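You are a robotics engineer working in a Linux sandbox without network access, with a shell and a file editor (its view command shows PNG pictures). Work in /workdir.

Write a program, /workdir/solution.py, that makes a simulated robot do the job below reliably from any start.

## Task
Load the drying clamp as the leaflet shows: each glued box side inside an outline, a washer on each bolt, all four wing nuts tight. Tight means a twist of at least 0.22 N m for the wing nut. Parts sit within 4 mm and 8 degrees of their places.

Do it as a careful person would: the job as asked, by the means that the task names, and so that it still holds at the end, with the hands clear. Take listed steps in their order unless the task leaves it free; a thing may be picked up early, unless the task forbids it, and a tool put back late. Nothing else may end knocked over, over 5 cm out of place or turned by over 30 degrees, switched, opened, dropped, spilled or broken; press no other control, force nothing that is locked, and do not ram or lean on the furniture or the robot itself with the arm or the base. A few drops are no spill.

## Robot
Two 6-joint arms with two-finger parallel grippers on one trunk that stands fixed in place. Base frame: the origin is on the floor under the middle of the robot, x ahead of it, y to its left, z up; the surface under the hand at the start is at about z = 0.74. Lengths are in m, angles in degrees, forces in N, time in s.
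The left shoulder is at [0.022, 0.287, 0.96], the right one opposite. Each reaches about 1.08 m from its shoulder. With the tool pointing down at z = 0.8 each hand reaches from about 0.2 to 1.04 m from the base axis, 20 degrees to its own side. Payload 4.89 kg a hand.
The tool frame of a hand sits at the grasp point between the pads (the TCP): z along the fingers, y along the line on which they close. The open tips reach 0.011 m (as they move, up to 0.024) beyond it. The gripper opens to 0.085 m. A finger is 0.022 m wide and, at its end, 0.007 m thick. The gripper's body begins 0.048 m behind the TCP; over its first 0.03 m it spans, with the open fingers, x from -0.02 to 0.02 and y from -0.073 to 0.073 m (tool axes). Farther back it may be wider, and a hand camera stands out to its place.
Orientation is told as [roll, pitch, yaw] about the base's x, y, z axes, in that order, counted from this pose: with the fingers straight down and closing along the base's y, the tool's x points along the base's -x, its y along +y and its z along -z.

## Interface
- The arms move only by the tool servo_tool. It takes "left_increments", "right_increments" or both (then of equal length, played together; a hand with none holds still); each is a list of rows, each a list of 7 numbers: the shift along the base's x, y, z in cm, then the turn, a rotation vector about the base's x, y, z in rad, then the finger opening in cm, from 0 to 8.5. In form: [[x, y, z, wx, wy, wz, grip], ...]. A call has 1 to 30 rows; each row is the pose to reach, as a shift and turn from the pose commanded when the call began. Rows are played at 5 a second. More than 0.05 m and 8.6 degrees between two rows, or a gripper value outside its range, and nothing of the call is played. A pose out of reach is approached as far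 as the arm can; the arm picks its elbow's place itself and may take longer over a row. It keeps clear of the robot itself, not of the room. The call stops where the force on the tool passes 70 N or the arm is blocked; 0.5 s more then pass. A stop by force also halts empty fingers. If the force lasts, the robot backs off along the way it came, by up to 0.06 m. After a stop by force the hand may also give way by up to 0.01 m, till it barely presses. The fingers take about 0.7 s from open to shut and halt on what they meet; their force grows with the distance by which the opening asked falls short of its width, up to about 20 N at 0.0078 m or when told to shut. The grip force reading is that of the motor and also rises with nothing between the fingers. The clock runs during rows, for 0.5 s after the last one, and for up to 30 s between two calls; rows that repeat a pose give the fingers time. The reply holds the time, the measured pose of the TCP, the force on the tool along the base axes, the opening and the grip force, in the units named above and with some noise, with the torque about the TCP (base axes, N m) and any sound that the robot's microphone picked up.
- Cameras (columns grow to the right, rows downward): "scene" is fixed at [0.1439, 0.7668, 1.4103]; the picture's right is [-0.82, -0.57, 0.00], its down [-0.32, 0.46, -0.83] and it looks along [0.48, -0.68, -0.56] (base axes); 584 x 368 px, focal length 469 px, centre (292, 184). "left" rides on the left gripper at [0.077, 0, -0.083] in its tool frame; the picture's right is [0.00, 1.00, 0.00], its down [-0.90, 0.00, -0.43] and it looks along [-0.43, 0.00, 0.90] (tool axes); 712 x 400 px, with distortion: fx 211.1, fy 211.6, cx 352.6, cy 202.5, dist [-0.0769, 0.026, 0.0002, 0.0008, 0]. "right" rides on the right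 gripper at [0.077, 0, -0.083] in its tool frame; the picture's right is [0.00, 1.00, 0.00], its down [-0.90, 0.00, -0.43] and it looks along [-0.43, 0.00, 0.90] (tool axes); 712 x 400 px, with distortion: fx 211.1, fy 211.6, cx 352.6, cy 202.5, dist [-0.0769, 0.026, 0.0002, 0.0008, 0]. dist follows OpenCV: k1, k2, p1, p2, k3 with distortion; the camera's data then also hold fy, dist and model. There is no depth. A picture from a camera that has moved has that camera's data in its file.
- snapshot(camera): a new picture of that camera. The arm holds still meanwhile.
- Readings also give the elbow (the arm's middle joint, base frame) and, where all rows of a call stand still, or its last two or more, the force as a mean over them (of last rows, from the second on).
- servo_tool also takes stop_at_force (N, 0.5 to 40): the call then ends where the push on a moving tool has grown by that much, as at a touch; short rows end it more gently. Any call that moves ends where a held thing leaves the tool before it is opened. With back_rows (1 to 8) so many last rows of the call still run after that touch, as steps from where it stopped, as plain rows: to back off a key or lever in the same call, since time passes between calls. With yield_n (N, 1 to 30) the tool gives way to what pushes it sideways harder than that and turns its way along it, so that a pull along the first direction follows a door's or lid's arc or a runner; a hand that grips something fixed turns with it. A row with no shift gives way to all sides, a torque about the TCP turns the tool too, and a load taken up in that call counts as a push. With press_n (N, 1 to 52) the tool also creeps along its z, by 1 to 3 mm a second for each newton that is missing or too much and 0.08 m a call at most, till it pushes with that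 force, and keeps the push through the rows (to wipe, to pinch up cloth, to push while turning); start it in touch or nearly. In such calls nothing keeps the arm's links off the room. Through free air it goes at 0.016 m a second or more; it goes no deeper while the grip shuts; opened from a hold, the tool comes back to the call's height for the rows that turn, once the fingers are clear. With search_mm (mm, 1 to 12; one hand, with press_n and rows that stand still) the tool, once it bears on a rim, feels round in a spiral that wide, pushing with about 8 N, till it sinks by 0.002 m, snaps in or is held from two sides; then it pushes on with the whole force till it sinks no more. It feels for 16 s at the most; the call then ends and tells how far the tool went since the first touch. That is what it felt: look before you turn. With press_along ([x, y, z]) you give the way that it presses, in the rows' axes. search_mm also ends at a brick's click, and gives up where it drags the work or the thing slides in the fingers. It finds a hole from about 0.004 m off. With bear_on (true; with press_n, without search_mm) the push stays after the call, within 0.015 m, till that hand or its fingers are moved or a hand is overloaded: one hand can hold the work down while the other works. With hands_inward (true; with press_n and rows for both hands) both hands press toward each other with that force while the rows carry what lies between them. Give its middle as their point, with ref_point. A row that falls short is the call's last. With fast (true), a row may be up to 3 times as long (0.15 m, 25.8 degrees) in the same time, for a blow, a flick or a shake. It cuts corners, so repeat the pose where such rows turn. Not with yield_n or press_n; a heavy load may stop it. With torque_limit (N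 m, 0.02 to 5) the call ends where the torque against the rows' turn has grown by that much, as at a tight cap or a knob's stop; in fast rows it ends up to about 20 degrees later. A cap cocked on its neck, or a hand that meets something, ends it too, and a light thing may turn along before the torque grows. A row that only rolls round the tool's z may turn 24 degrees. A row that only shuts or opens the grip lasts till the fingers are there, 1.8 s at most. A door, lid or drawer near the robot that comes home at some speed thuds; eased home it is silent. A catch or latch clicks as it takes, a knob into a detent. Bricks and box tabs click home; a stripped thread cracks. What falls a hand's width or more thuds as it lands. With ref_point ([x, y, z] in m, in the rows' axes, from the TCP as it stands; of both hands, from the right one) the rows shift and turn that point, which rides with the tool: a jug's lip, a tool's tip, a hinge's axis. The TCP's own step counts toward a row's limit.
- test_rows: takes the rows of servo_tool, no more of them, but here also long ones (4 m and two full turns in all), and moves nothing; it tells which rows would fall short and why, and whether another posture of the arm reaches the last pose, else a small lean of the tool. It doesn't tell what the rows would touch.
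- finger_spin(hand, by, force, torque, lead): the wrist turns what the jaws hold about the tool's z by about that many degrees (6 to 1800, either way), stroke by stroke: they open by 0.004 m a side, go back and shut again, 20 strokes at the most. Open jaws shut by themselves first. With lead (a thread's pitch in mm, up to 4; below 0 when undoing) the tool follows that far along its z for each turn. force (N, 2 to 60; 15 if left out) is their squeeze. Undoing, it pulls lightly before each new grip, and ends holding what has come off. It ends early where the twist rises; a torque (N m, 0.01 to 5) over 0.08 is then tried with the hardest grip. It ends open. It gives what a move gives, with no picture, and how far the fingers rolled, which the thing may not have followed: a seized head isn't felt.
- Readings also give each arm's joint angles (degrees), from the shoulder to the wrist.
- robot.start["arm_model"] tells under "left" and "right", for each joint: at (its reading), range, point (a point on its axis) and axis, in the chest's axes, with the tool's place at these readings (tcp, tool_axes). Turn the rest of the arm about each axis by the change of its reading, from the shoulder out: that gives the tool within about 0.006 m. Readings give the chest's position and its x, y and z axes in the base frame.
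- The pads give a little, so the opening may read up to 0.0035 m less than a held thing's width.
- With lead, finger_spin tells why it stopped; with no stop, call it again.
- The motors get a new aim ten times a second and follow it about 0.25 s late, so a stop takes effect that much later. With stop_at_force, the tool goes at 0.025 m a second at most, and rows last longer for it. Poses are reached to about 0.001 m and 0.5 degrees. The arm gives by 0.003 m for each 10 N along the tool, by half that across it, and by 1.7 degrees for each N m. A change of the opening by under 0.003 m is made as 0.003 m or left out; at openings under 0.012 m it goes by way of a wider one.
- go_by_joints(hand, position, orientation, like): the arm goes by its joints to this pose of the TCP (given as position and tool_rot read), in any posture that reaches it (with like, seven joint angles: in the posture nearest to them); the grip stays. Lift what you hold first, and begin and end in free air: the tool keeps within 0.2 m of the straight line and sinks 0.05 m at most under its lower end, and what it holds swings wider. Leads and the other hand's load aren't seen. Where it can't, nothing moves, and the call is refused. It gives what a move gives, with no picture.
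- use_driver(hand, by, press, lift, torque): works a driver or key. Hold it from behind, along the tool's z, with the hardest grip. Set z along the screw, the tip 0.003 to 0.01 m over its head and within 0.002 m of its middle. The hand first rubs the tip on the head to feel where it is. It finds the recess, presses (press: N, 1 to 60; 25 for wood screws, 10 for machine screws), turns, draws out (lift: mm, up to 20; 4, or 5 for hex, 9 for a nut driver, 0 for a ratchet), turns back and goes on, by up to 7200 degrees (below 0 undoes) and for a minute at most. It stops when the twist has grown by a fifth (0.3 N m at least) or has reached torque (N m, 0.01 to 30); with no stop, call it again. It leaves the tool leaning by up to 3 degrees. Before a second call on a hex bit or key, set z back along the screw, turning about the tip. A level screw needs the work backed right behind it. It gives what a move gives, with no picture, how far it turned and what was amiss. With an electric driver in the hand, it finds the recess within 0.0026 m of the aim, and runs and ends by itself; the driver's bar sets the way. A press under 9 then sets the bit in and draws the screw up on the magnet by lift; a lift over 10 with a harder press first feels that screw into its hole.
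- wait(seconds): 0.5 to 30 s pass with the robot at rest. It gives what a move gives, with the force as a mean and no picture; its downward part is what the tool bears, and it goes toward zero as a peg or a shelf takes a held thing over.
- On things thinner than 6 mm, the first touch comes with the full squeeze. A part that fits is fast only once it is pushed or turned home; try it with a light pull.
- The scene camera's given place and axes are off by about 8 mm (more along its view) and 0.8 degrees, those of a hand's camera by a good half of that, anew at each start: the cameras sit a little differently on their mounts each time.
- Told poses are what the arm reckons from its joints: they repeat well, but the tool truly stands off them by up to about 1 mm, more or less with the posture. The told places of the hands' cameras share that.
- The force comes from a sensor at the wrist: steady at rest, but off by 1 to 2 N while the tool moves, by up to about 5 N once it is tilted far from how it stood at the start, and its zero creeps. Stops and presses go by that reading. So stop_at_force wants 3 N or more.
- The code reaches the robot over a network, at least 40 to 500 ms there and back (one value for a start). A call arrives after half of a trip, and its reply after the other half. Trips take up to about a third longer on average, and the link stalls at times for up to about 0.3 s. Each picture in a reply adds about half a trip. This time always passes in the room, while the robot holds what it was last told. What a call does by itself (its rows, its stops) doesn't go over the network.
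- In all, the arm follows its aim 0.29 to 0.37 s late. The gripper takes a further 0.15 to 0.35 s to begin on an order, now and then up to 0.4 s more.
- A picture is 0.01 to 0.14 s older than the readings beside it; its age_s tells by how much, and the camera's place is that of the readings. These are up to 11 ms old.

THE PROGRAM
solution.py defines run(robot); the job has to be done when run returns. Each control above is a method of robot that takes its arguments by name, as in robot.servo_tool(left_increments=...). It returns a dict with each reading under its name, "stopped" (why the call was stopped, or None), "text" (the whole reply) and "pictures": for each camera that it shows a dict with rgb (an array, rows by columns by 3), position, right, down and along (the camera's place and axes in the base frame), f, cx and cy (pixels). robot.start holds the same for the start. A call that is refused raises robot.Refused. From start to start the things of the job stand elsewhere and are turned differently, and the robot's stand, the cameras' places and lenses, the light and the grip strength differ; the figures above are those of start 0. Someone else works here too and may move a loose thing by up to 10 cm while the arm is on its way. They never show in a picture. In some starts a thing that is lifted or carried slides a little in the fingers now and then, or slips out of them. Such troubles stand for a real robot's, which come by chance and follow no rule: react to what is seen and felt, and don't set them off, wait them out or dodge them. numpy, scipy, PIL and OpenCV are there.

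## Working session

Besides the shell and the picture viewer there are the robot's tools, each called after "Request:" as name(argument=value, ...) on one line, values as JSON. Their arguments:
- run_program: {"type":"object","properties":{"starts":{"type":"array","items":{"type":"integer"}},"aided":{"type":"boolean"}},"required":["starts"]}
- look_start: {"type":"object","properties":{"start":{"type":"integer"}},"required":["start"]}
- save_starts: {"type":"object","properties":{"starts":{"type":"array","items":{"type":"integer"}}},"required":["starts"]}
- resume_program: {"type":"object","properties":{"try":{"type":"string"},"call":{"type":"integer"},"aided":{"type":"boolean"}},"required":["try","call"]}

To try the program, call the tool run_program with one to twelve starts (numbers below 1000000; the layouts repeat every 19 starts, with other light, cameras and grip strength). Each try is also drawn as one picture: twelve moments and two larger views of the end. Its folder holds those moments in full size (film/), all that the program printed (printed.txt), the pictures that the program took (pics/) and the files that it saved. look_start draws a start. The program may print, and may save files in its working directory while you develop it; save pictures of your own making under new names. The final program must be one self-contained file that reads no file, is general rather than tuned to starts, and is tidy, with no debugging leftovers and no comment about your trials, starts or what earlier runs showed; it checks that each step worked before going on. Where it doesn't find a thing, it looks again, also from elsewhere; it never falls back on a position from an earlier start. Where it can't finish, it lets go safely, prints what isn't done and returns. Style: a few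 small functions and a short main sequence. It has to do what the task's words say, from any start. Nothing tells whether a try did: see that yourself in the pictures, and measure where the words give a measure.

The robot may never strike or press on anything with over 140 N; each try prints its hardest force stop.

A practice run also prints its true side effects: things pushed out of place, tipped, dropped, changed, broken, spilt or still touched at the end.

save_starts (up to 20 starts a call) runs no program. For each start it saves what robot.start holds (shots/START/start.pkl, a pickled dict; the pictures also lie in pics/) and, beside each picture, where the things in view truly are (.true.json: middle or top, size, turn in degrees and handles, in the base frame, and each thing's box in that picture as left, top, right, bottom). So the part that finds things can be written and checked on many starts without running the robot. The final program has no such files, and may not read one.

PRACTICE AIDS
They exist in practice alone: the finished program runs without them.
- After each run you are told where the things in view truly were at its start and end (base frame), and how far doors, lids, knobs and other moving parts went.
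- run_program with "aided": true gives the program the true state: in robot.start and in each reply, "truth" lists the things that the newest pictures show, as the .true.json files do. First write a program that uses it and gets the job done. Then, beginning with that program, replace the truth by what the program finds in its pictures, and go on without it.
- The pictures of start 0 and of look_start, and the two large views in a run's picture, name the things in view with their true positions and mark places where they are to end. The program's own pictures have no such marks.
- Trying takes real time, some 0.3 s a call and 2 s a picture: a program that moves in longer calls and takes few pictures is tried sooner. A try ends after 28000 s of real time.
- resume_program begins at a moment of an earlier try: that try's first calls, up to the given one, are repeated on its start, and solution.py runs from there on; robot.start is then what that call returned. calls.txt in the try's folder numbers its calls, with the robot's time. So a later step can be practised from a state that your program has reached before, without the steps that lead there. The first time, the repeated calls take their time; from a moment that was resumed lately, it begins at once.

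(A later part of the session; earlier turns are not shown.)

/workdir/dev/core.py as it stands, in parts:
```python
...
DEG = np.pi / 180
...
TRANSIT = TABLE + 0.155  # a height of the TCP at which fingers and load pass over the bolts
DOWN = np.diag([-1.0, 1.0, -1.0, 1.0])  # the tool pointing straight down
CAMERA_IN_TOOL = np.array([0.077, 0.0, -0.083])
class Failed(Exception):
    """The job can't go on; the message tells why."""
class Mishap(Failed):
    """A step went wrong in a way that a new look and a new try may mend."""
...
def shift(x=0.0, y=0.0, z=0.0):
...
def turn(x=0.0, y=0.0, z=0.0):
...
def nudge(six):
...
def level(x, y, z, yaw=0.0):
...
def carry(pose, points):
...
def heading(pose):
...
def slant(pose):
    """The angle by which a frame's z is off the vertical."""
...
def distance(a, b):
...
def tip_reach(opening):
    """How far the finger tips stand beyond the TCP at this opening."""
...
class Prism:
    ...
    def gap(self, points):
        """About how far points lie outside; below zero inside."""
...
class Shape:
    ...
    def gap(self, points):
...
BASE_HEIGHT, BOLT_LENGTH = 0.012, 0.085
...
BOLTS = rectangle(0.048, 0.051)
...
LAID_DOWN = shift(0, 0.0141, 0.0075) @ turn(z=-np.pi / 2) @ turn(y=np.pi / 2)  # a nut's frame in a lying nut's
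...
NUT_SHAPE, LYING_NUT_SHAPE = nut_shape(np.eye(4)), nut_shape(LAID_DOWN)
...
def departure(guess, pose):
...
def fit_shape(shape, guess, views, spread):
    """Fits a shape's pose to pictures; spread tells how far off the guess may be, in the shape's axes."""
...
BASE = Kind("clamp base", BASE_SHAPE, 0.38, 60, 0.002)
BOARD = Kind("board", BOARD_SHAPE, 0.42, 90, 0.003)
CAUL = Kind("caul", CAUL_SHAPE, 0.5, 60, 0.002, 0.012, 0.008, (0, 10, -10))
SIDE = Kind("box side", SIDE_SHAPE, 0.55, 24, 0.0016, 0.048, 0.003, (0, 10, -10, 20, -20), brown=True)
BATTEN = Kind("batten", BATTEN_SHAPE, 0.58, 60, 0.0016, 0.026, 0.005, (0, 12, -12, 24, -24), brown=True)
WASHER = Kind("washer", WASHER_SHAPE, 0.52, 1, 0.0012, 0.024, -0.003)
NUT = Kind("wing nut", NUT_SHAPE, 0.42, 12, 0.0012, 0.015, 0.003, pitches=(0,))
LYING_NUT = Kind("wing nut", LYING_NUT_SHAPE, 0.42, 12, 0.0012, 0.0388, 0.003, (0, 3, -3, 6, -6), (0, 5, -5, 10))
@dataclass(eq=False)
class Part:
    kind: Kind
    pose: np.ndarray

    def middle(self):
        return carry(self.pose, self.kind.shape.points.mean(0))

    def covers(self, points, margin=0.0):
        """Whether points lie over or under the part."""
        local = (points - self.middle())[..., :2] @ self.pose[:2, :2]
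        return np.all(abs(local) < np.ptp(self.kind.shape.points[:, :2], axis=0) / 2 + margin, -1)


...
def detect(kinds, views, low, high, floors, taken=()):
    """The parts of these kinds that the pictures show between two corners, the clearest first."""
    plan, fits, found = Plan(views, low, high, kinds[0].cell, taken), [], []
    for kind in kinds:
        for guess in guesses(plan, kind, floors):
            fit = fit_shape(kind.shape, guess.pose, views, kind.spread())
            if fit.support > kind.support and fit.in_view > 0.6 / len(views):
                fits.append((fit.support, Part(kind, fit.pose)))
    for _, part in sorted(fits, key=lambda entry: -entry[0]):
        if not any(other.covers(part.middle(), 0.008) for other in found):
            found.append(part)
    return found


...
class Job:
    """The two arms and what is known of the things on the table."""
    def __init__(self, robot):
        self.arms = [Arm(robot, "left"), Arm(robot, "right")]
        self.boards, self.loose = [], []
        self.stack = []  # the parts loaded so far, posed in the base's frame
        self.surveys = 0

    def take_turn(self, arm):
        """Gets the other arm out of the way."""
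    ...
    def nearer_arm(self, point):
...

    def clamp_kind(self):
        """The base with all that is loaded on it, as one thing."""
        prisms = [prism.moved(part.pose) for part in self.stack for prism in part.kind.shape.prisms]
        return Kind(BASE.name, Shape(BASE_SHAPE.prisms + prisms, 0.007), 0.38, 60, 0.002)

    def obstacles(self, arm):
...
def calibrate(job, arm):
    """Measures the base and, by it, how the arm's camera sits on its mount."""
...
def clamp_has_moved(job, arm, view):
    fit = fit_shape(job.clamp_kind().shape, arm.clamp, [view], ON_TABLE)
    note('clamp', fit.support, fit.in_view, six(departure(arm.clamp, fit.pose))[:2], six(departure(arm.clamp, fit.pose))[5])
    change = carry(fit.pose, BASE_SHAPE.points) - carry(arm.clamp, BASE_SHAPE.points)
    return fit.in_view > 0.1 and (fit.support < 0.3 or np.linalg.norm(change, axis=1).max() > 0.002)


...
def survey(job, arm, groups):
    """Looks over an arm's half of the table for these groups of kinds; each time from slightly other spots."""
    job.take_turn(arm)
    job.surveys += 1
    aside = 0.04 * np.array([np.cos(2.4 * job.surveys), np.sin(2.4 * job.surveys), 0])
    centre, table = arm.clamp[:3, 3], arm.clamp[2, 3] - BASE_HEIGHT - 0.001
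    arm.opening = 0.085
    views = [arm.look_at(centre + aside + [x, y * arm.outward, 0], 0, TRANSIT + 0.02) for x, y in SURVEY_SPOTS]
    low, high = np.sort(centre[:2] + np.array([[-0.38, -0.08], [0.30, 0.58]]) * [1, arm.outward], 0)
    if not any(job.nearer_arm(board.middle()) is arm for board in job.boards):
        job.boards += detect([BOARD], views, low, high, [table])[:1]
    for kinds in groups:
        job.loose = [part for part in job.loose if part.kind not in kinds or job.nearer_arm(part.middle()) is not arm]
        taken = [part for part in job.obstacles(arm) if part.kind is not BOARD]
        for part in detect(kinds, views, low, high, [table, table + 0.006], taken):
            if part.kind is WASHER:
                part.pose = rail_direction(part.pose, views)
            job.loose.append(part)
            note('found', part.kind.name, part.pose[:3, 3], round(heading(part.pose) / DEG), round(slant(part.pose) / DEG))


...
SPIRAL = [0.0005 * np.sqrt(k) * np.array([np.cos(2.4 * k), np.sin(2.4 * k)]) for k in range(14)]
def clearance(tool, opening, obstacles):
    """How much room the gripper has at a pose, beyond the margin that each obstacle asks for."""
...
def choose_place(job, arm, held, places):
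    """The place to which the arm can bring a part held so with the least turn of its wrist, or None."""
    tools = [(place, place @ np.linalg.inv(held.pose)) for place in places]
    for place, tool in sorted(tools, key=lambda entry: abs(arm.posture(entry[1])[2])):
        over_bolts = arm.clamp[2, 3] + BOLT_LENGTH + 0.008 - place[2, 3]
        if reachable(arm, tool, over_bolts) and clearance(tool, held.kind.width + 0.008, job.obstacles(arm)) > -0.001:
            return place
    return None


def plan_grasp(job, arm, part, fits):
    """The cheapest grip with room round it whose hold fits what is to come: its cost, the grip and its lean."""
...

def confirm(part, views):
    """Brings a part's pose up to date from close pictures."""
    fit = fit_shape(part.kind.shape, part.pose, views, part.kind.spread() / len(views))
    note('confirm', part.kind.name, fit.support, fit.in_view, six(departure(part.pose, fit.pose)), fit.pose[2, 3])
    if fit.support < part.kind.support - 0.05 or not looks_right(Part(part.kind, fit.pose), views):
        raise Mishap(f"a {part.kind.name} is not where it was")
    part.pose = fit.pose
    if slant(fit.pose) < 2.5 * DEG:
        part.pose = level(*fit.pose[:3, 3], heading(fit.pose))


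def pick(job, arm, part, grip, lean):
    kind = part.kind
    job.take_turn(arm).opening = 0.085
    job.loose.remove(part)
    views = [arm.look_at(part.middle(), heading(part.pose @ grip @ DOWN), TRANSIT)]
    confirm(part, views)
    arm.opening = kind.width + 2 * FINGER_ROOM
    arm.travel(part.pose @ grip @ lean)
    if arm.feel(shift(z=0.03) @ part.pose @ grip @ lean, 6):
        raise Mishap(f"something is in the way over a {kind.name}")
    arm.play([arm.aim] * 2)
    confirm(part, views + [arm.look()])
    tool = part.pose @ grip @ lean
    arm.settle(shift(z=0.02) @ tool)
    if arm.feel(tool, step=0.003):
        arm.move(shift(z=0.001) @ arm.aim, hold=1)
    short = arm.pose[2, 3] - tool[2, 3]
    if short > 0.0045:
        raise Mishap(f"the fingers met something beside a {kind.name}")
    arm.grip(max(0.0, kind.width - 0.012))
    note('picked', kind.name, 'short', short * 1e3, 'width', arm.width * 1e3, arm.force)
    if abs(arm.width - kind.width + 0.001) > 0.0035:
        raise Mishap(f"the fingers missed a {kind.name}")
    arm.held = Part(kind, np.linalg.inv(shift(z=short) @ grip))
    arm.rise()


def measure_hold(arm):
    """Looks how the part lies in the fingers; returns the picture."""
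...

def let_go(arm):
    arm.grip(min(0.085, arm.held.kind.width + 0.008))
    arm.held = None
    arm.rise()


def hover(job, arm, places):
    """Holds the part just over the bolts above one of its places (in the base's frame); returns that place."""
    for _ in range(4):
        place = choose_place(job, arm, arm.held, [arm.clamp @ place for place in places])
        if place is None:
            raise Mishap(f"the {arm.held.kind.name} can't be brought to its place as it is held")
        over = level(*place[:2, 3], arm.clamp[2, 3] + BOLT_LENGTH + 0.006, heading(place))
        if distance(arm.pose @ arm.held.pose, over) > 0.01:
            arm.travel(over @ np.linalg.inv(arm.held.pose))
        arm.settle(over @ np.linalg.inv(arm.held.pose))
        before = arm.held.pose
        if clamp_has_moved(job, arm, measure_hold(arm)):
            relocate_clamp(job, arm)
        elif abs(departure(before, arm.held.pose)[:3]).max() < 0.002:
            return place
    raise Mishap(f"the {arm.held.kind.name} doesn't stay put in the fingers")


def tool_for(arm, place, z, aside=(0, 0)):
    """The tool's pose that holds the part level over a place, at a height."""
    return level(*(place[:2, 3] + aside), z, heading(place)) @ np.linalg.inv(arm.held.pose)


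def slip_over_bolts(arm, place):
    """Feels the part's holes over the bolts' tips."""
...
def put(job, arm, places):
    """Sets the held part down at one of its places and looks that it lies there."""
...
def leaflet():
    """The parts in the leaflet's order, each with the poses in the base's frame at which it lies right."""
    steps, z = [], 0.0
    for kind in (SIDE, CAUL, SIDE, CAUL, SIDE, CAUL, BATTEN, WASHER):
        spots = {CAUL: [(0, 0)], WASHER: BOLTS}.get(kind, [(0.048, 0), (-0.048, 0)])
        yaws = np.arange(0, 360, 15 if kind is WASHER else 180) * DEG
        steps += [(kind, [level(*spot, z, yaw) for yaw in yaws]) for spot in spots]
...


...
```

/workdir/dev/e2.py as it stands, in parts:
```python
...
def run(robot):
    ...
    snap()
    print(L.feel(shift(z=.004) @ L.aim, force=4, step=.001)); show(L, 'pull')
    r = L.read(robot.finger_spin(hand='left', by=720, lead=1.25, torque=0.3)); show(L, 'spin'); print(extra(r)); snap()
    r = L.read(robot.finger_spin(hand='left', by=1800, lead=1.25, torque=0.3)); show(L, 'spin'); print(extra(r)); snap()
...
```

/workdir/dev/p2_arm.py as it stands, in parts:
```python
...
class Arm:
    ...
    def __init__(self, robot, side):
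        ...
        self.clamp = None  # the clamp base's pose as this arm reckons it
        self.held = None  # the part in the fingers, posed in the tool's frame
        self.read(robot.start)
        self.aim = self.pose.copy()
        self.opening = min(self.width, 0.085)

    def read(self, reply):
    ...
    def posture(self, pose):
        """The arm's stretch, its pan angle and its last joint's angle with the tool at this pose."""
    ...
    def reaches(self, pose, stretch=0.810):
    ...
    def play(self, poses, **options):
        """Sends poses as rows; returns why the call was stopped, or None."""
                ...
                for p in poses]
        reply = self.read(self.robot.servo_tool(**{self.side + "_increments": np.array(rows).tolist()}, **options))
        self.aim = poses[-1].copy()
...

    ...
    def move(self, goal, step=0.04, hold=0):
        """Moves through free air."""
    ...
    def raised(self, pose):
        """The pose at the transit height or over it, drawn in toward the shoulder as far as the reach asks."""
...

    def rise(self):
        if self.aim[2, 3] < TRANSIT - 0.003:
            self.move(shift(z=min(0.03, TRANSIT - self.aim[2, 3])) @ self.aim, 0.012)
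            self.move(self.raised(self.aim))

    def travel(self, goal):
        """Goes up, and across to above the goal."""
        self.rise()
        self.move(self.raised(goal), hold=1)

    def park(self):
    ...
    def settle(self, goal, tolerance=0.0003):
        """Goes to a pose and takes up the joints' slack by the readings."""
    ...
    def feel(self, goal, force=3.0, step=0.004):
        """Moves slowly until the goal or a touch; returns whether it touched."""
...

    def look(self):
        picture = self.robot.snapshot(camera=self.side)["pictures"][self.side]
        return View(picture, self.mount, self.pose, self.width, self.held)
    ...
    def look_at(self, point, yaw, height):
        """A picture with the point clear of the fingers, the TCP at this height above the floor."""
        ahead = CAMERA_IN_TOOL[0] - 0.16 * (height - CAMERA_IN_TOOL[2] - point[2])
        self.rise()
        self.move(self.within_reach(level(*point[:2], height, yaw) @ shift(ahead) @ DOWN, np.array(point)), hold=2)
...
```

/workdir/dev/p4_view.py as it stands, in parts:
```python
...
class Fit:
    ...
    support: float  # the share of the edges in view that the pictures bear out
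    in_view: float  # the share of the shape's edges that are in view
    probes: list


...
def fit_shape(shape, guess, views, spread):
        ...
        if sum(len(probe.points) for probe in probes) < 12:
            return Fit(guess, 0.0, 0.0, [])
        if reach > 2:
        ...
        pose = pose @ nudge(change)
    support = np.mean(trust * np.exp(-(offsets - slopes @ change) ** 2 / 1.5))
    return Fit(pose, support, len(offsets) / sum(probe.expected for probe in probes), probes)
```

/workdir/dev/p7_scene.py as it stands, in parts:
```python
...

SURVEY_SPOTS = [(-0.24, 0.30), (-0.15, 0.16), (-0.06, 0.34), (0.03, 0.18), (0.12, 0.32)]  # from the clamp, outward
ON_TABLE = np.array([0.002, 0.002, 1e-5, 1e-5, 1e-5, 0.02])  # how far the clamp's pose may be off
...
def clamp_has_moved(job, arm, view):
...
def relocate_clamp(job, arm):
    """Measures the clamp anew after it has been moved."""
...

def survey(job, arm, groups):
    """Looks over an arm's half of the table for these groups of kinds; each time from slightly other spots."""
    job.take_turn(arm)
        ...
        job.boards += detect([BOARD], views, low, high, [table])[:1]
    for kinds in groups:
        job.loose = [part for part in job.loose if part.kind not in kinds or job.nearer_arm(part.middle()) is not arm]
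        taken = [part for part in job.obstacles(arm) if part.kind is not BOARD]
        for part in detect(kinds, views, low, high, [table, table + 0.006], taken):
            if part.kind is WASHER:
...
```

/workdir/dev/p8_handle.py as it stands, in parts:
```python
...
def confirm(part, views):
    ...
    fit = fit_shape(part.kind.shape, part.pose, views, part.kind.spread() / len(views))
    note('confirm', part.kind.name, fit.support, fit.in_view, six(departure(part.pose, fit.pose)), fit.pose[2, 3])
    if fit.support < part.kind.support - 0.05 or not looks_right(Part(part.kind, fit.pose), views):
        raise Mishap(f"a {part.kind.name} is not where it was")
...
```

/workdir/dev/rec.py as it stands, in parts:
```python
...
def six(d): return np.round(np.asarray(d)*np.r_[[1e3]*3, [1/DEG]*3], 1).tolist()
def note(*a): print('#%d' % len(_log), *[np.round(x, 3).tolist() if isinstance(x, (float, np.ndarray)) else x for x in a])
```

```bash
cd /workdir/dev; python3 - <<'EOF'
import re
def sub(f, a, b, n=1):
    s=open(f).read(); assert s.count(a)>=1, (f,a); open(f,'w').write(s.replace(a,b) if n==0 else s.replace(a,b,n))
sub('p2_arm.py', '''        self.held = None  # the part in the fingers, posed in the tool's frame
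''', '''        self.held = None  # the part in the fingers, posed in the tool's frame
        self.taken_at = None  # the tool's pose when it took that part
''')
sub('p2_arm.py', '''    def rise(self):
        if self.aim[2, 3] < TRANSIT - 0.003:
            self.move(shift(z=min(0.03, TRANSIT - self.aim[2, 3])) @ self.aim, 0.012)
            self.move(self.raised(self.aim))
''', '''    def rise(self):
        """Goes up to the transit height, straight up as far as the arm reaches."""
        lifts = np.arange(TRANSIT - self.aim[2, 3], 0.003, -0.005)
        straight = [lift for lift in lifts if self.posture(shift(z=lift) @ self.aim)[0] < 0.812]
        if straight:
            self.move(shift(z=straight[0]) @ self.aim, 0.016)
        if len(straight) < len(lifts):
            self.move(self.raised(self.aim))
''')
sub('p2_arm.py', '''    def look(self):''', '''    def spin(self, angle, step=22.5 * DEG, **options):
        """Rolls the tool about its own axis, clockwise from above; returns whether it was stopped."""
        count = int(np.ceil(abs(angle) / step))
        return self.play([self.aim @ turn(z=angle * k / count) for k in range(1, count + 1)], **options) is not None

    def look(self):''')
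sub('p2_arm.py', '''        """A picture with the point clear of the fingers, the TCP at this height above the floor."""
        ahead = CAMERA_IN_TOOL[0] - 0.16 * (height - CAMERA_IN_TOOL[2] - point[2])
''', '''        """A picture with the point clear of the fingers; to see past a load, from higher up and farther back."""
        slope, height = (0.11, height + 0.1) if self.held else (-0.16, height)
        ahead = CAMERA_IN_TOOL[0] + slope * (height - CAMERA_IN_TOOL[2] - point[2])
''')
sub('p7_scene.py', '''    return fit.in_view > 0.1 and (fit.support < 0.3 or np.linalg.norm(change, axis=1).max() > 0.002)''',
'''    return (fit.in_view > 0.08 and fit.support < 0.25) or np.linalg.norm(change, axis=1).max() * fit.in_view > 0.0018''')
sub('p6_find.py', '''class Part:
    kind: Kind
    pose: np.ndarray
''', '''class Part:
    kind: Kind
    pose: np.ndarray
    support: float = 1.0
''')
sub('p6_find.py', '''                fits.append((fit.support, Part(kind, fit.pose)))
    for _, part in sorted(fits, key=lambda entry: -entry[0]):''', '''                fits.append(Part(kind, fit.pose, fit.support))
    for part in sorted(fits, key=lambda part: -part.support):''')
sub('p7_scene.py', "round(slant(part.pose) / DEG))", "round(slant(part.pose) / DEG), part.support, part.kind is LYING_NUT)")
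sub('p7_scene.py', '''        self.surveys = 0
''', '''        self.misses = []  # the spots at which a pick has failed
        self.surveys = 0
''')
sub('p8_handle.py', '''def confirm(part, views):''', '''def fetch(job, kinds, fits, arm=None):
    """Picks up the surest and handiest part of these kinds whose hold fits; returns the arm, or None."""
    plans = []
    for part in job.loose:
        hand = arm or job.nearer_arm(part.middle())
        plan = part.kind in kinds and plan_grasp(job, hand, part, lambda held: fits(hand, held))
        if plan:
            doubt = 400 * max(0, part.kind.support + 0.1 - part.support)
            misses = sum(distance(part.pose, miss) < 0.02 for miss in job.misses)
            plans.append((plan[0] + doubt + 30 * misses, hand, part, *plan[1:]))
    if not plans:
        return None
    _, hand, part, grip, lean = min(plans, key=lambda plan: plan[0])
    note('plan', hand.side, part.kind.name, part.pose[:3, 3], [round(float(p[0]), 1) for p in plans], round(slant(grip) / DEG))
    job.misses.append(part.pose)
    pick(job, hand, part, grip, lean)
    job.misses.pop()
    return hand


def confirm(part, views):''')
sub('p8_handle.py', '''    arm.held = Part(kind, np.linalg.inv(shift(z=short) @ grip))
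''', '''    arm.held, arm.taken_at = Part(kind, np.linalg.inv(shift(z=short) @ grip)), arm.aim
''')
sub('p8_handle.py', '''def let_go(arm):
    arm.grip(min(0.085, arm.held.kind.width + 0.008))
    arm.held = None
    arm.rise()
''', '''def let_go(arm, room=0.008):
    arm.held = None
    arm.grip(min(0.085, max(arm.opening, arm.width + room)))
    arm.rise()


def set_down(arm, tool):
    """Lowers the held part until it rests, about where the tool has this pose."""
    arm.travel(tool)
    if not arm.feel(shift(z=0.008) @ tool, 6):
        arm.feel(shift(z=-0.005) @ tool, step=0.002)


def tool_for(arm, place, z, aside=(0, 0)):
    """The tool's pose that holds the part over a place, at a height."""
    return shift(*aside, z - place[2, 3]) @ place @ np.linalg.inv(arm.held.pose)
''')
sub('p8_handle.py', '''        over = level(*place[:2, 3], arm.clamp[2, 3] + BOLT_LENGTH + 0.006, heading(place))
        if distance(arm.pose @ arm.held.pose, over) > 0.01:
            arm.travel(over @ np.linalg.inv(arm.held.pose))
        arm.settle(over @ np.linalg.inv(arm.held.pose))
''', '''        over = tool_for(arm, place, arm.clamp[2, 3] + BOLT_LENGTH + 0.006)
        if distance(arm.pose, over) > 0.01:
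            arm.travel(over)
        arm.settle(over)
''')
sub('p8_handle.py', '''def tool_for(arm, place, z, aside=(0, 0)):
    """The tool's pose that holds the part level over a place, at a height."""
    return level(*(place[:2, 3] + aside), z, heading(place)) @ np.linalg.inv(arm.held.pose)


''', '')
sub('p8_handle.py', '''    """The place to which the arm can bring a part held so with the least turn of its wrist, or None."""
    tools = [(place, place @ np.linalg.inv(held.pose)) for place in places]''', '''    """Of places in the base's frame, the one to which the arm can bring a part held so with least turn, or None."""
    tools = [(arm.clamp @ place, arm.clamp @ place @ np.linalg.inv(held.pose)) for place in places]''')
sub('p8_handle.py', "choose_place(job, arm, arm.held, [arm.clamp @ place for place in places])", "choose_place(job, arm, arm.held, places)")
EOF
git init -q . 2>/dev/null; mv p9_main.py p99_main.py.tmp
cat > p9_nuts.py <<'EOF'


# ---------------------------------------------------------------- wing nuts

LEAD = 0.00125  # of the thread, for each turn
SNUG, TIGHT, ENOUGH = 0.12, 0.34, 0.28  # N m
PAST_WINGS = 0.052  # an opening at which the fingers clear the wings
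STANDING_SPOTS = list(product((0.20, 0.12, 0.28, 0.04), (-0.26, -0.22, -0.30)))  # outward and ahead from the clamp


def standing_pose(job, arm, held, taker):
    """A tool pose that stands the held nut on the bare table in the taker's reach, as upright as may be; or None."""
    for (y, x), pitch in product(STANDING_SPOTS, [0] if held.kind is NUT else range(74, 64, -2)):
        spot = arm.clamp[:3, 3] + [x, y * arm.outward, -BASE_HEIGHT]
        tool = level(*spot, 75 * DEG * arm.outward) @ turn(y=pitch * DEG) @ DOWN
        points = carry(tool @ held.pose, held.kind.shape.points)
        tool = shift(*spot - [*points.mean(0)[:2], points[:, 2].min()]) @ tool
        neighbours = [part for part in job.obstacles(arm) if part.kind.shape.gap(carry(np.linalg.inv(part.pose), spot)) < 0.035]
        if (not neighbours and taker.reaches(level(*spot[:2], TRANSIT) @ DOWN)
                and clearance(tool, PAST_WINGS, job.obstacles(arm)) > 0.001):
            return tool
    return None


def stand_nut(job, taker):
    """Stands a nut where the taker can have it: a lying one is taken by its wing tips and turned upright."""
    arm = fetch(job, [NUT, LYING_NUT], lambda arm, held: standing_pose(job, arm, held, taker) is not None)
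    if arm is None:
        raise Mishap("no wing nut was found that can be picked up")
    measure_hold(arm)
    tool = standing_pose(job, arm, arm.held, taker)
    if tool is None:
        raise Mishap("the wing nut can't be stood up as it is held")
    spot = Part(arm.held.kind, tool @ arm.held.pose).middle()
    set_down(arm, tool)
    note('stood', (arm.pose[2, 3] - tool[2, 3]) * 1e3, slant(tool) / DEG, slant(arm.pose @ arm.held.pose @ (LAID_DOWN if arm.held.kind is LYING_NUT else np.eye(4))) / DEG, arm.force)
    let_go(arm, 0.016)
    arm.opening = 0.085
    views = [arm.look_at(spot, yaw * arm.outward, TRANSIT) for yaw in (np.pi / 2, 0)]
    job.loose += detect([NUT, LYING_NUT], views, spot[:2] - 0.05, spot[:2] + 0.05, [job.table(arm)])[:1]
    note('stands', job.loose[-1].kind is NUT, job.loose[-1].pose[:3, 3], spot, job.loose[-1].support)


def approach_to(job, seat):
    """The arm that reaches a seat with the least lean of its tool, and the seat leant by that much."""
    for angle, arm in product(np.arange(0, 6, 0.5) * DEG, job.arms):
        tip = level(*(arm.clamp @ seat)[:2, 3], arm.clamp[2, 3] + BOLT_LENGTH + 0.009)
        pan = arm.posture(tip @ DOWN)[1] - heading(arm.clamp)
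        leant = seat @ turn(angle * np.sin(pan), -angle * np.cos(pan))
        tip[:3, :3] = (arm.clamp @ leant)[:3, :3]
        if arm.posture(tip @ shift(z=NUT.tips + tip_reach(NUT.width)) @ DOWN)[0] < 0.809:
            return arm, leant
    raise Failed("a bolt is out of reach")


def catch_thread(arm, place):
    """Sets the held nut on its bolt and turns it under a light push, till it withstands a pull."""
    tips = arm.clamp[2, 3] + BOLT_LENGTH
    place = place @ turn(z=160 * DEG - arm.posture(arm.pose)[2])
    for aside in SPIRAL[:8]:
        arm.settle(tool_for(arm, place, tips + 0.003, aside))
        arm.feel(tool_for(arm, place, tips - 0.004, aside), step=0.002)
        note('on bolt', ((arm.pose @ arm.held.pose)[2, 3] - tips) * 1e3, arm.force, arm.torque)
        arm.spin(250 * DEG, 10 * DEG, press_n=4, torque_limit=2 * SNUG)
        note('turned', ((arm.pose @ arm.held.pose)[2, 3] - tips) * 1e3, arm.posture(arm.pose)[2] / DEG, arm.force, arm.torque)
        nut = arm.pose @ arm.held.pose
        if arm.feel(shift(z=0.005) @ arm.aim, 6, 0.002):
            note('holds', ((arm.pose @ arm.held.pose)[2, 3] - tips) * 1e3, arm.force, arm.torque)
            return nut
    raise Mishap("the wing nut doesn't catch its thread")


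def start_nut(job, seat):
    """Brings a nut to a bolt and starts it on the thread."""
    arm, leant = approach_to(job, seat)
    places = [leant @ turn(z=yaw * DEG) for yaw in range(0, 360, 30)]
    for _ in range(4):
        if fetch(job, [NUT], lambda arm, held: choose_place(job, arm, held, places) is not None, arm):
            nut = np.linalg.inv(arm.clamp) @ catch_thread(arm, hover(job, arm, places))
            job.stack.append(Part(NUT, level(*seat[:2, 3], nut[2, 3], heading(nut))))
            return let_go(arm, PAST_WINGS - NUT.width)
        stand_nut(job, arm)
    raise Mishap("no wing nut stays upright")


def inspect_nut(job, arm, nut):
    """Looks how high a nut sits on its bolt and how its wings stand."""
    arm.opening = 0.085
    pose = arm.clamp @ nut.pose
    views = [arm.look_at(pose[:3, 3], yaw * DEG, TRANSIT) for yaw in (50, -50)]
    fits = [fit_shape(NUT_SHAPE, pose @ turn(z=yaw * DEG), views, [0.0007, 0.0007, 0.0015, 0.005, 0.005, 0.15])
            for yaw in range(-45, 46, 15)]
    fit = max(fits, key=lambda fit: fit.support)
    note('nut', [round(float(f.support), 2) for f in fits], six(departure(pose, fit.pose)), (np.linalg.inv(arm.clamp) @ fit.pose)[2, 3] * 1e3)
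    if fit.support < 0.3:
        raise Mishap("a wing nut is not seen on its bolt")
    nut.pose = nut.pose @ nudge(departure(pose, fit.pose) * [0, 0, 1, 0, 0, 1])


def grip_nut(arm, axis, nut):
    """Takes a nut on its bolt by the boss, with half a turn of the wrist in hand."""
    tools = [shift(z=nut.pose[2, 3] - axis[2, 3]) @ arm.clamp @ axis @ turn(z=heading(nut.pose) + yaw)
             @ shift(z=NUT.tips + tip_reach(NUT.width)) @ DOWN for yaw in (np.pi / 2, -np.pi / 2)]
    tool = min(tools, key=lambda tool: abs(arm.posture(tool)[2] - 80 * DEG))
    arm.opening = PAST_WINGS
    if arm.pose[2, 3] > tool[2, 3] + 0.01:
        arm.travel(tool)
        if arm.feel(tool, 5):
            raise Mishap("the fingers met something beside a wing nut")
    else:
        arm.grip(PAST_WINGS)
        arm.spin(arm.posture(arm.aim)[2] - arm.posture(tool)[2])
    arm.settle(tool)
    arm.grip(0.0)
    if arm.width < NUT.width - 0.005:
        raise Mishap("the fingers missed a wing nut on its bolt")


def drive_nut(job, seat, nut, torque):
    """Turns a nut, half a turn at a time, till the twist reaches the torque; returns the twist."""
    arm, axis = approach_to(job, seat)
    inspect_nut(job, job.take_turn(arm), nut)
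    for _ in range(40):
        grip_nut(arm, axis, nut)
        slack, before = arm.torque[2], arm.posture(arm.pose)[2]
        stopped = arm.spin(*((np.pi,) if torque == SNUG else (np.pi / 2, 3 * DEG)), torque_limit=torque)
        turned = before - arm.posture(arm.pose)[2]
        note('stroke', stopped, round(turned / DEG), arm.width * 1e3, nut.pose[2, 3] * 1e3, arm.force, arm.torque, slack)
        nut.pose = nut.pose @ level(0, 0, -min(turned * LEAD / (2 * np.pi), nut.pose[2, 3] - seat[2, 3]), -turned)
        if stopped:
            twist = arm.torque[2] - slack
            let_go(arm, PAST_WINGS - NUT.width)
            return twist
    raise Mishap("a wing nut turns on and on")
EOF
cat > p99_main.py <<'EOF'


# ---------------------------------------------------------------- the job

def leaflet():
    """The parts in the leaflet's order, each with the poses in the base's frame at which it lies right."""
    steps, z = [], 0.0
    for kind in (SIDE, CAUL, SIDE, CAUL, SIDE, CAUL, BATTEN, WASHER):
        spots = {CAUL: [(0, 0)], WASHER: BOLTS}.get(kind, [(0.048, 0), (-0.048, 0)])
        yaws = np.arange(0, 360, 15 if kind is WASHER else 180) * DEG
        steps += [(kind, [level(*spot, z, yaw) for yaw in yaws]) for spot in spots]
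        z += kind.shape.prisms[0].top[0, 2]
    return steps, [level(*BOLTS[k], z) for k in (0, 2, 1, 3)]


def load(job, kind, places):
    arm = fetch(job, [kind], lambda arm, held: choose_place(job, arm, held, places) is not None)
    if arm is None:
        raise Mishap(f"no {kind.name} was found that can be picked up")
    put(job, arm, places)


def run(robot):
    job = Job(robot)
    steps, seats = leaflet()
    for arm in job.arms:
        calibrate(job, arm)
    for arm in job.arms[::-1]:
        survey(job, arm, [[CAUL], [BATTEN], [SIDE], [WASHER]] + [[NUT, LYING_NUT]] * (arm.outward > 0))
    for kind, places in steps:
        load(job, kind, places)
        save(job)
    nuts(job, seats)


def nuts(job, seats):
    survey(job, job.arms[0], [[NUT, LYING_NUT]])
    for seat in seats:
        start_nut(job, seat)
        save(job)
        drive_nut(job, seat, job.stack[-1], SNUG)
        save(job)
    for seat, nut in 2 * list(zip(seats, job.stack[-4:])):
        note('twist', drive_nut(job, seat, nut, TIGHT))
    for arm in job.arms:
        arm.park()
EOF
rm p99_main.py.tmp
python3 - <<'EOF'
def sub(f, a, b, n=1):
    s=open(f).read(); assert s.count(a)>=1, (f,a); open(f,'w').write(s.replace(a,b,n))
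sub('p7_scene.py','''    def clamp_kind(self):''','''    def table(self, arm):
        """The table's height as the arm's camera sees it."""
        return arm.clamp[2, 3] - BASE_HEIGHT - 0.001

    def clamp_kind(self):''')
sub('p7_scene.py','''arm.clamp[2, 3] - BASE_HEIGHT - 0.001
    arm.opening''','''job.table(arm)
    arm.opening''')
EOF
mv p99_main.py pa_main.py
cat > build.sh <<'EOF'
#!/bin/bash
# usage: build.sh [extra files appended]
cd /workdir/dev; cat p[0-9a]_*.py > core.py; cat core.py "$@" > ../solution.py; python3 -m py_compile ../solution.py
EOF
cat >> rec.py <<'EOF'
_calls = [0]
_init = Job.__init__
class _Counted:
    def __init__(self, robot): self._r = robot
    def __getattr__(self, k):
        v = getattr(self._r, k)
        if k in ('servo_tool', 'snapshot', 'wait', 'finger_spin', 'test_rows', 'go_by_joints'):
            def f(*a, **kw):
                _calls[0] += 1
                r = v(*a, **kw)
                if r.get('stopped') and 'touch' not in r['stopped'] : print('   [call %d stopped: %s]' % (_calls[0], r['stopped'][:150]))
                snd = [l for l in r.get('text', '').split('\n') if 'sound' in l.lower()]
                if snd: print('   [call %d %s]' % (_calls[0], snd))
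                return r
            return f
        return v
def _init2(self, robot): _init(self, _Counted(robot))
Job.__init__ = _init2
_KINDS = dict(BASE=BASE, BOARD=BOARD, CAUL=CAUL, SIDE=SIDE, BATTEN=BATTEN, WASHER=WASHER, NUT=NUT, LYING_NUT=LYING_NUT)
def _enc(p): return [k for k, v in _KINDS.items() if v is p.kind][0], p.pose.tolist(), float(p.support)
def save(job):
    print('--- saved at call', _calls[0], 'stack', len(job.stack))
    with open('state_%d.py' % _calls[0], 'w') as f:
        f.write('\nSTATE = ' + repr(dict(arms=[(a.mount.tolist(), a.clamp.tolist()) for a in job.arms], boards=[_enc(p) for p in job.boards], loose=[_enc(p) for p in job.loose], stack=[_enc(p) for p in job.stack], calls=_calls[0])) + '\n')
def restore(robot):
    job = Job(robot)
    for a, (m, c) in zip(job.arms, STATE['arms']): a.mount, a.clamp = np.array(m), np.array(c)
    for k in ('boards', 'loose', 'stack'): setattr(job, k, [Part(_KINDS[n], np.array(p), s) for n, p, s in STATE[k]])
    _calls[0] = STATE['calls']
    return job
EOF
./build.sh rec.py; git add -A >/dev/null; git -c user.name=a -c user.email=a@b commit -qm wip
```

```text
bash: git: command not found
bash: git: command not found
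```

Request:
run_program(starts=[19])

```text
start 19: the program crashed; ended at 231 s after 88 calls; force stops 0; side effects: none; picture: runs/013_start19/film.png
truly, at the start (base frame, m): drying clamp base middle [0.678, 0.011, 0.788], turned -180.0 degrees; glued box side middle [0.655, -0.161, 0.752], turned -10.0 degrees; glued box side middle [0.575, -0.361, 0.752], turned -157.0 degrees; white caul middle [0.797, 0.398, 0.754], turned 33.0 degrees; glued box side middle [0.651, -0.278, 0.752], turned -90.0 degrees; glued box side middle [0.556, -0.278, 0.752], turned -90.0 degrees; white caul middle [0.603, 0.34, 0.754], turned -90.0 degrees; glued box side middle [0.666, -0.385, 0.752], turned 88.0 degrees; glued box side middle [0.499, -0.437, 0.749], turned 2.0 degrees; white caul middle [0.771, -0.22, 0.754], turned -90.0 degrees; beech batten middle [0.763, 0.22, 0.755], turned -90.0 degrees; beech batten middle [0.763, 0.164, 0.755], turned -90.0 degrees; washer middle [0.748, -0.34, 0.755], turned -90.0 degrees; washer middle [0.748, -0.392, 0.755], turned -90.0 degrees; washer middle [0.803, -0.34, 0.755], turned -90.0 degrees; washer middle [0.803, -0.392, 0.755], turned -90.0 degrees
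truly, at the end (base frame, m): drying clamp base middle [0.678, 0.011, 0.788], turned -180.0 degrees; glued box side middle [0.655, -0.161, 0.752], turned -10.0 degrees; glued box side middle [0.575, -0.361, 0.752], turned -157.0 degrees; white caul middle [0.797, 0.398, 0.754], turned 33.0 degrees; glued box side middle [0.726, 0.011, 0.76], turned 0.0 degrees; glued box side middle [0.627, -0.237, 0.752], turned -89.0 degrees; white caul middle [0.603, 0.34, 0.754], turned -90.0 degrees; glued box side middle [0.666, -0.385, 0.752], turned 88.0 degrees; glued box side middle [0.499, -0.437, 0.749], turned 2.0 degrees; white caul middle [0.771, -0.22, 0.754], turned -90.0 degrees; beech batten middle [0.763, 0.22, 0.755], turned -90.0 degrees; beech batten middle [0.763, 0.164, 0.755], turned -90.0 degrees; washer middle [0.748, -0.34, 0.755], turned -90.0 degrees; washer middle [0.748, -0.392, 0.755], turned -90.0 degrees; washer middle [0.803, -0.34, 0.755], turned -90.0 degrees; washer middle [0.803, -0.392, 0.755], turned -90.0 degrees
.752] 90 1 0.784 False
#15 found washer [0.748, -0.341, 0.752] 90 0 0.755 False
#15 found washer [0.803, -0.393, 0.752] 90 0 0.73 False
#15 found washer [0.748, -0.393, 0.752] 90 1 0.728 False
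#20 found caul [0.602, 0.342, 0.746] 90 0 0.827 False
#20 found caul [0.796, 0.4, 0.746] 33 0 0.803 False
#20 found batten [0.762, 0.165, 0.744] 90 1 0.855 False
#20 found batten [0.762, 0.222, 0.745] 90 1 0.81 False
#20 found wing nut [0.644, 0.125, 0.739] 111 1 0.626 False
#20 found wing nut [0.649, 0.184, 0.745] -6 3 0.594 True
#20 found wing nut [0.521, 0.299, 0.74] 91 4 0.59 True
#20 found wing nut [0.578, 0.218, 0.745] 117 3 0.562 True
#20 found wing nut [0.869, 0.041, 0.748] 127 13 0.42 True
#20 plan right box side [0.651, -0.278, 0.744] [1.2, 0.0, 1.0, 1.2, 0.1, 0.0] 0
#21 confirm box side 0.88 1.0 [0.1, -0.3, 0.1, -0.2, 0.3, -0.2] 0.745
#22 confirm box side 0.854 1.0 [-0.1, 0.0, 0.0, -0.3, 0.0, 0.1] 0.745
#22 picked box side short 0.433 width 48.1 [-0.1, 0.2, 1.6]
#23 hold box side 0.868 0.821 [-0.1, 1.2, 0.1, -0.4, -0.3, -0.0] 48.1
#23 clamp 0.559 0.695 [-0.5, 0.4] 0.4
   [call 77 stopped: stopped in row 6 (right hand): the force on the tool changed by as much as was asked; the commanded pose now lies on the row's line, as far along as t]
#23 put box side 0.22 [0.0, 0.1, 1.1] [-0.04, -0.01, 0.03]
#24 lies box side 0.897 1.0 [-0.7, 0.8, 1.9, -0.8, 0.0, -0.1]
--- saved at call 81 stack 1
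#24 plan right box side [0.556, -0.278, 0.744] [1.2, 1.0, 1.2, 0.1, 0.0] 0
#25 confirm box side 0.891 1.0 [0.1, 0.1, 0.1, 0.2, -0.1, 0.2] 0.744
#26 confirm box side 0.425 1.0 [0.0, -0.1, 0.3, -0.6, -0.2, -0.1] 0.745
Traceback (most recent call last):
  File "solution.py", line 1190, in run
    load(job, kind, places)
    ~~~~^^^^^^^^^^^^^^^^^^^
  File "solution.py", line 1176, in load
    arm = fetch(job, [kind], lambda arm, held: choose_place(job, arm, held, places) is not None)
  File "solution.py", line 902, in fetch
    pick(job, hand, part, grip, lean)
    ~~~~^^^^^^^^^^^^^^^^^^^^^^^^^^^^^
  File "solution.py", line 929, in pick
    confirm(part, views + [arm.look()])
    ~~~~~~~^^^^^^^^^^^^^^^^^^^^^^^^^^^^
  File "solution.py", line 912, in confirm
    raise Mishap(f"a {part.kind.name} is not where it was")
<run_path>.Mishap: a box side is not where it was
```

```bash
cd /workdir/dev; cat > ed.py <<'EOF'
def sub(f, a, b, n=1):
    s=open('/workdir/dev/'+f).read(); assert s.count(a)>=1, (f,a); open('/workdir/dev/'+f,'w').write(s.replace(a,b) if n==0 else s.replace(a,b,n))
EOF
python3 - <<'EOF'
from ed import sub
sub('p4_view.py','''    in_view: float  # the share of the shape's edges that are in view
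    probes: list
''','''    in_view: float  # the share of the shape's edges that are in view
    latest: float  # the support in the last picture alone
''')
sub('p4_view.py','return Fit(guess, 0.0, 0.0, [])','return Fit(guess, 0.0, 0.0, 0.0)')
sub('p4_view.py','''    support = np.mean(trust * np.exp(-(offsets - slopes @ change) ** 2 / 1.5))
    return Fit(pose, support, len(offsets) / sum(probe.expected for probe in probes), probes)''',
'''    support = trust * np.exp(-(offsets - slopes @ change) ** 2 / 1.5)
    latest = support[len(support) - len(probes[-1].points):]
    return Fit(pose, support.mean(), len(support) / sum(probe.expected for probe in probes), latest.sum() / max(1, len(latest)))''')
sub('p8_handle.py',"fit.support, fit.in_view, six(departure(part.pose","fit.support, fit.latest, fit.in_view, six(departure(part.pose")
sub('p8_handle.py',"if fit.support < part.kind.support - 0.05 or not","if min(fit.support, fit.latest + 0.05) < part.kind.support - 0.05 or not")
sub('p7_scene.py','''def survey(job, arm, groups):
    """Looks over an arm's half of the table for these groups of kinds; each time from slightly other spots."""''',
'''def survey(job, arm):
    """Looks over an arm's half of the table for the parts not yet loaded; each time from slightly other spots."""''')
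sub('p7_scene.py','''    for kinds in groups:
        job.loose = [part for part in job.loose if part.kind not in kinds or job.nearer_arm(part.middle()) is not arm]
        taken = [part for part in job.obstacles(arm) if part.kind is not BOARD]
''','''    job.loose = [part for part in job.loose if job.nearer_arm(part.middle()) is not arm]
    for count, *kinds in PARTS_LIST:
        if sum(part.kind in kinds for part in job.stack) == count:
            continue
        taken = [part for part in job.obstacles(arm) if part.kind is not BOARD]
''')
sub('p7_scene.py','''SURVEY_SPOTS =''','''PARTS_LIST = [(3, CAUL), (2, BATTEN), (6, SIDE), (4, WASHER), (4, NUT, LYING_NUT)]
SURVEY_SPOTS =''')
sub('pa_main.py','''def run(robot):''','''def clear_hand(arm):
    """Returns what the hand still holds to where it was taken, and gets the hand clear."""
    if arm.held and arm.width > arm.held.kind.width - 0.006:
        set_down(arm, arm.taken_at)
    let_go(arm, 0.008 if arm.held or arm.width > 0.02 else PAST_WINGS - NUT.width)


def look_round(job):
    for arm in job.arms:
        job.take_turn(arm).opening = 0.085
        if clamp_has_moved(job, arm, arm.look_at(arm.clamp[:3, 3], 0, TRANSIT)):
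            relocate_clamp(job, arm)
        survey(job, arm)


def attempt(job, step, *arguments):
    """Does a step; after a mishap it clears the hands, looks round and tries again."""
    for tries_left in range(7, -1, -1):
        try:
            if job.shaken:
                for arm in job.arms:
                    clear_hand(arm)
                if job.arms[1].clamp is not None:
                    look_round(job)
                job.shaken = False
            return step(job, *arguments)
        except Mishap as mishap:
            print(f"Mishap: {mishap}.")
            job.shaken = True
            if not tries_left:
                raise


def run(robot):''')
s=open('pa_main.py').read(); s=s[:s.index('def run(robot):')]+'''def run(robot):
    job = Job(robot)
    for arm in job.arms:
        attempt(job, calibrate, arm)
    for arm in job.arms:
        attempt(job, survey, arm)
    save(job)
    rest(job)


def rest(job):
    steps, seats = leaflet()
    for kind, places in steps[len(job.stack):]:
        attempt(job, load, kind, places)
        save(job)
    if len(job.stack) == len(steps):
        attempt(job, survey, job.arms[0])
    for seat in seats[len(job.stack) - len(steps):]:
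        attempt(job, start_nut, seat)
        attempt(job, drive_nut, seat, job.stack[-1], SNUG)
        save(job)
    for seat, nut in 2 * list(zip(seats, job.stack[-4:])):
        note('twist', attempt(job, drive_nut, seat, nut, TIGHT))
    for arm in job.arms:
        arm.park()
'''
open('pa_main.py','w').write(s)
sub('p7_scene.py','''        self.surveys = 0
''','''        self.surveys = 0
        self.shaken = False  # whether a mishap has made all this doubtful
''')
sub('rec.py',"'touch' not in r['stopped'] ","'as much as was asked' not in r['stopped']")
EOF
./build.sh rec.py
```

```text
(no output)
```

Request:
run_program(starts=[19])

```text
start 19: the program crashed; ended at 1369 s after 558 calls; force stops 0; side effects: none; picture: runs/014_start19/film.png
truly, at the start (base frame, m): drying clamp base middle [0.678, 0.011, 0.788], turned -180.0 degrees; glued box side middle [0.655, -0.161, 0.752], turned -10.0 degrees; glued box side middle [0.575, -0.361, 0.752], turned -157.0 degrees; white caul middle [0.797, 0.398, 0.754], turned 33.0 degrees; glued box side middle [0.651, -0.278, 0.752], turned -90.0 degrees; glued box side middle [0.556, -0.278, 0.752], turned -90.0 degrees; white caul middle [0.603, 0.34, 0.754], turned -90.0 degrees; glued box side middle [0.666, -0.385, 0.752], turned 88.0 degrees; glued box side middle [0.499, -0.437, 0.749], turned 2.0 degrees; white caul middle [0.771, -0.22, 0.754], turned -90.0 degrees; beech batten middle [0.763, 0.22, 0.755], turned -90.0 degrees; beech batten middle [0.763, 0.164, 0.755], turned -90.0 degrees; washer middle [0.748, -0.34, 0.755], turned -90.0 degrees; washer middle [0.748, -0.392, 0.755], turned -90.0 degrees; washer middle [0.803, -0.34, 0.755], turned -90.0 degrees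; washer middle [0.803, -0.392, 0.755], turned -90.0 degrees
truly, at the end (base frame, m): drying clamp base middle [0.678, 0.011, 0.788], turned -180.0 degrees; glued box side middle [0.725, 0.012, 0.796], turned 0.0 degrees; white caul middle [0.797, 0.398, 0.754], turned 33.0 degrees; white caul middle [0.679, 0.011, 0.792], turned -179.0 degrees; glued box side middle [0.499, -0.437, 0.749], turned 2.0 degrees; white caul middle [0.678, 0.012, 0.774], turned 0.0 degrees; beech batten middle [0.763, 0.22, 0.755], turned -90.0 degrees; beech batten middle [0.763, 0.164, 0.755], turned -90.0 degrees; washer middle [0.748, -0.34, 0.755], turned -90.0 degrees; washer middle [0.748, -0.392, 0.755], turned -90.0 degrees; washer middle [0.803, -0.34, 0.755], turned -90.0 degrees; washer middle [0.803, -0.392, 0.755], turned -90.0 degrees; wing nut middle [0.65, 0.186, 0.754], turned -6.0 degrees; wing nut middle [0.645, 0.124, 0.75], turned -158.0 degrees; wing nut middle [0.518, 0.297, 0.748], turned 92.0 degrees; wing nut middle [0.575, 0.215, 0.754], turned 116.0 degrees
] 0.0
#162 found box side [0.5, -0.437, 0.741] 2 8 0.761 False
#162 found washer [0.748, -0.341, 0.752] 90 1 0.741 False
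#162 found washer [0.804, -0.393, 0.752] 90 1 0.731 False
#162 found washer [0.749, -0.393, 0.752] 90 1 0.729 False
#162 found washer [0.803, -0.341, 0.752] 90 0 0.704 False
#162 found washer [0.976, -0.15, 0.753] 15 1 0.543 False
#162 found washer [0.861, -0.176, 0.755] 38 1 0.535 False
#162 found washer [0.953, -0.089, 0.747] 15 1 0.528 False
#162 found wing nut [0.948, -0.036, 0.74] 96 10 0.536 True
#162 found wing nut [0.863, -0.122, 0.746] 54 30 0.486 True
#162 found wing nut [0.918, -0.141, 0.748] -156 12 0.44 True
#162 found wing nut [0.949, -0.16, 0.743] -1 3 0.433 True
#162 plan right box side [0.5, -0.437, 0.741] [241.2] 0
   [call 558 stopped: stopped in row 11 (right hand): the arm was blocked; the commanded pose is now the measured one]
Mishap: the right arm was stopped: stopped in row 11 (right hand): the arm was blocked; the commanded pose is now the measured one.
Traceback (most recent call last):
  File "solution.py", line 1227, in run
    rest(job)
    ~~~~^^^^^
  File "solution.py", line 1233, in rest
    attempt(job, load, kind, places)
    ~~~~~~~^^^^^^^^^^^^^^^^^^^^^^^^^
  File "solution.py", line 1212, in attempt
    return step(job, *arguments)
  File "solution.py", line 1181, in load
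    arm = fetch(job, [kind], lambda arm, held: choose_place(job, arm, held, places) is not None)
  File "solution.py", line 907, in fetch
    pick(job, hand, part, grip, lean)
    ~~~~^^^^^^^^^^^^^^^^^^^^^^^^^^^^^
  File "solution.py", line 927, in pick
    views = [arm.look_at(part.middle(), heading(part.pose @ grip @ DOWN), TRANSIT)]
             ~~~~~~~~~~~^^^^^^^^^^^^^^^^^^^^^^^^^^^^^^^^^^^^^^^^^^^^^^^^^^^^^^^^^^
  File "solution.py", line 235, in look_at
    self.move(self.within_reach(level(*point[:2], height, yaw) @ shift(ahead) @ DOWN, np.array(point)), hold=2)
    ~~~~~~~~~^^^^^^^^^^^^^^^^^^^^^^^^^^^^^^^^^^^^^^^^^^^^^^^^^^^^^^^^^^^^^^^^^^^^^^^^^^^^^^^^^^^^^^^^^^^^^^^^^^
  File "solution.py", line 164, in move
    raise Mishap(f"the {self.side} arm was stopped: {stopped}")
<run_path>.Mishap: the right arm was stopped: stopped in row 11 (right hand): the arm was blocked; the commanded pose is now the measured one
```

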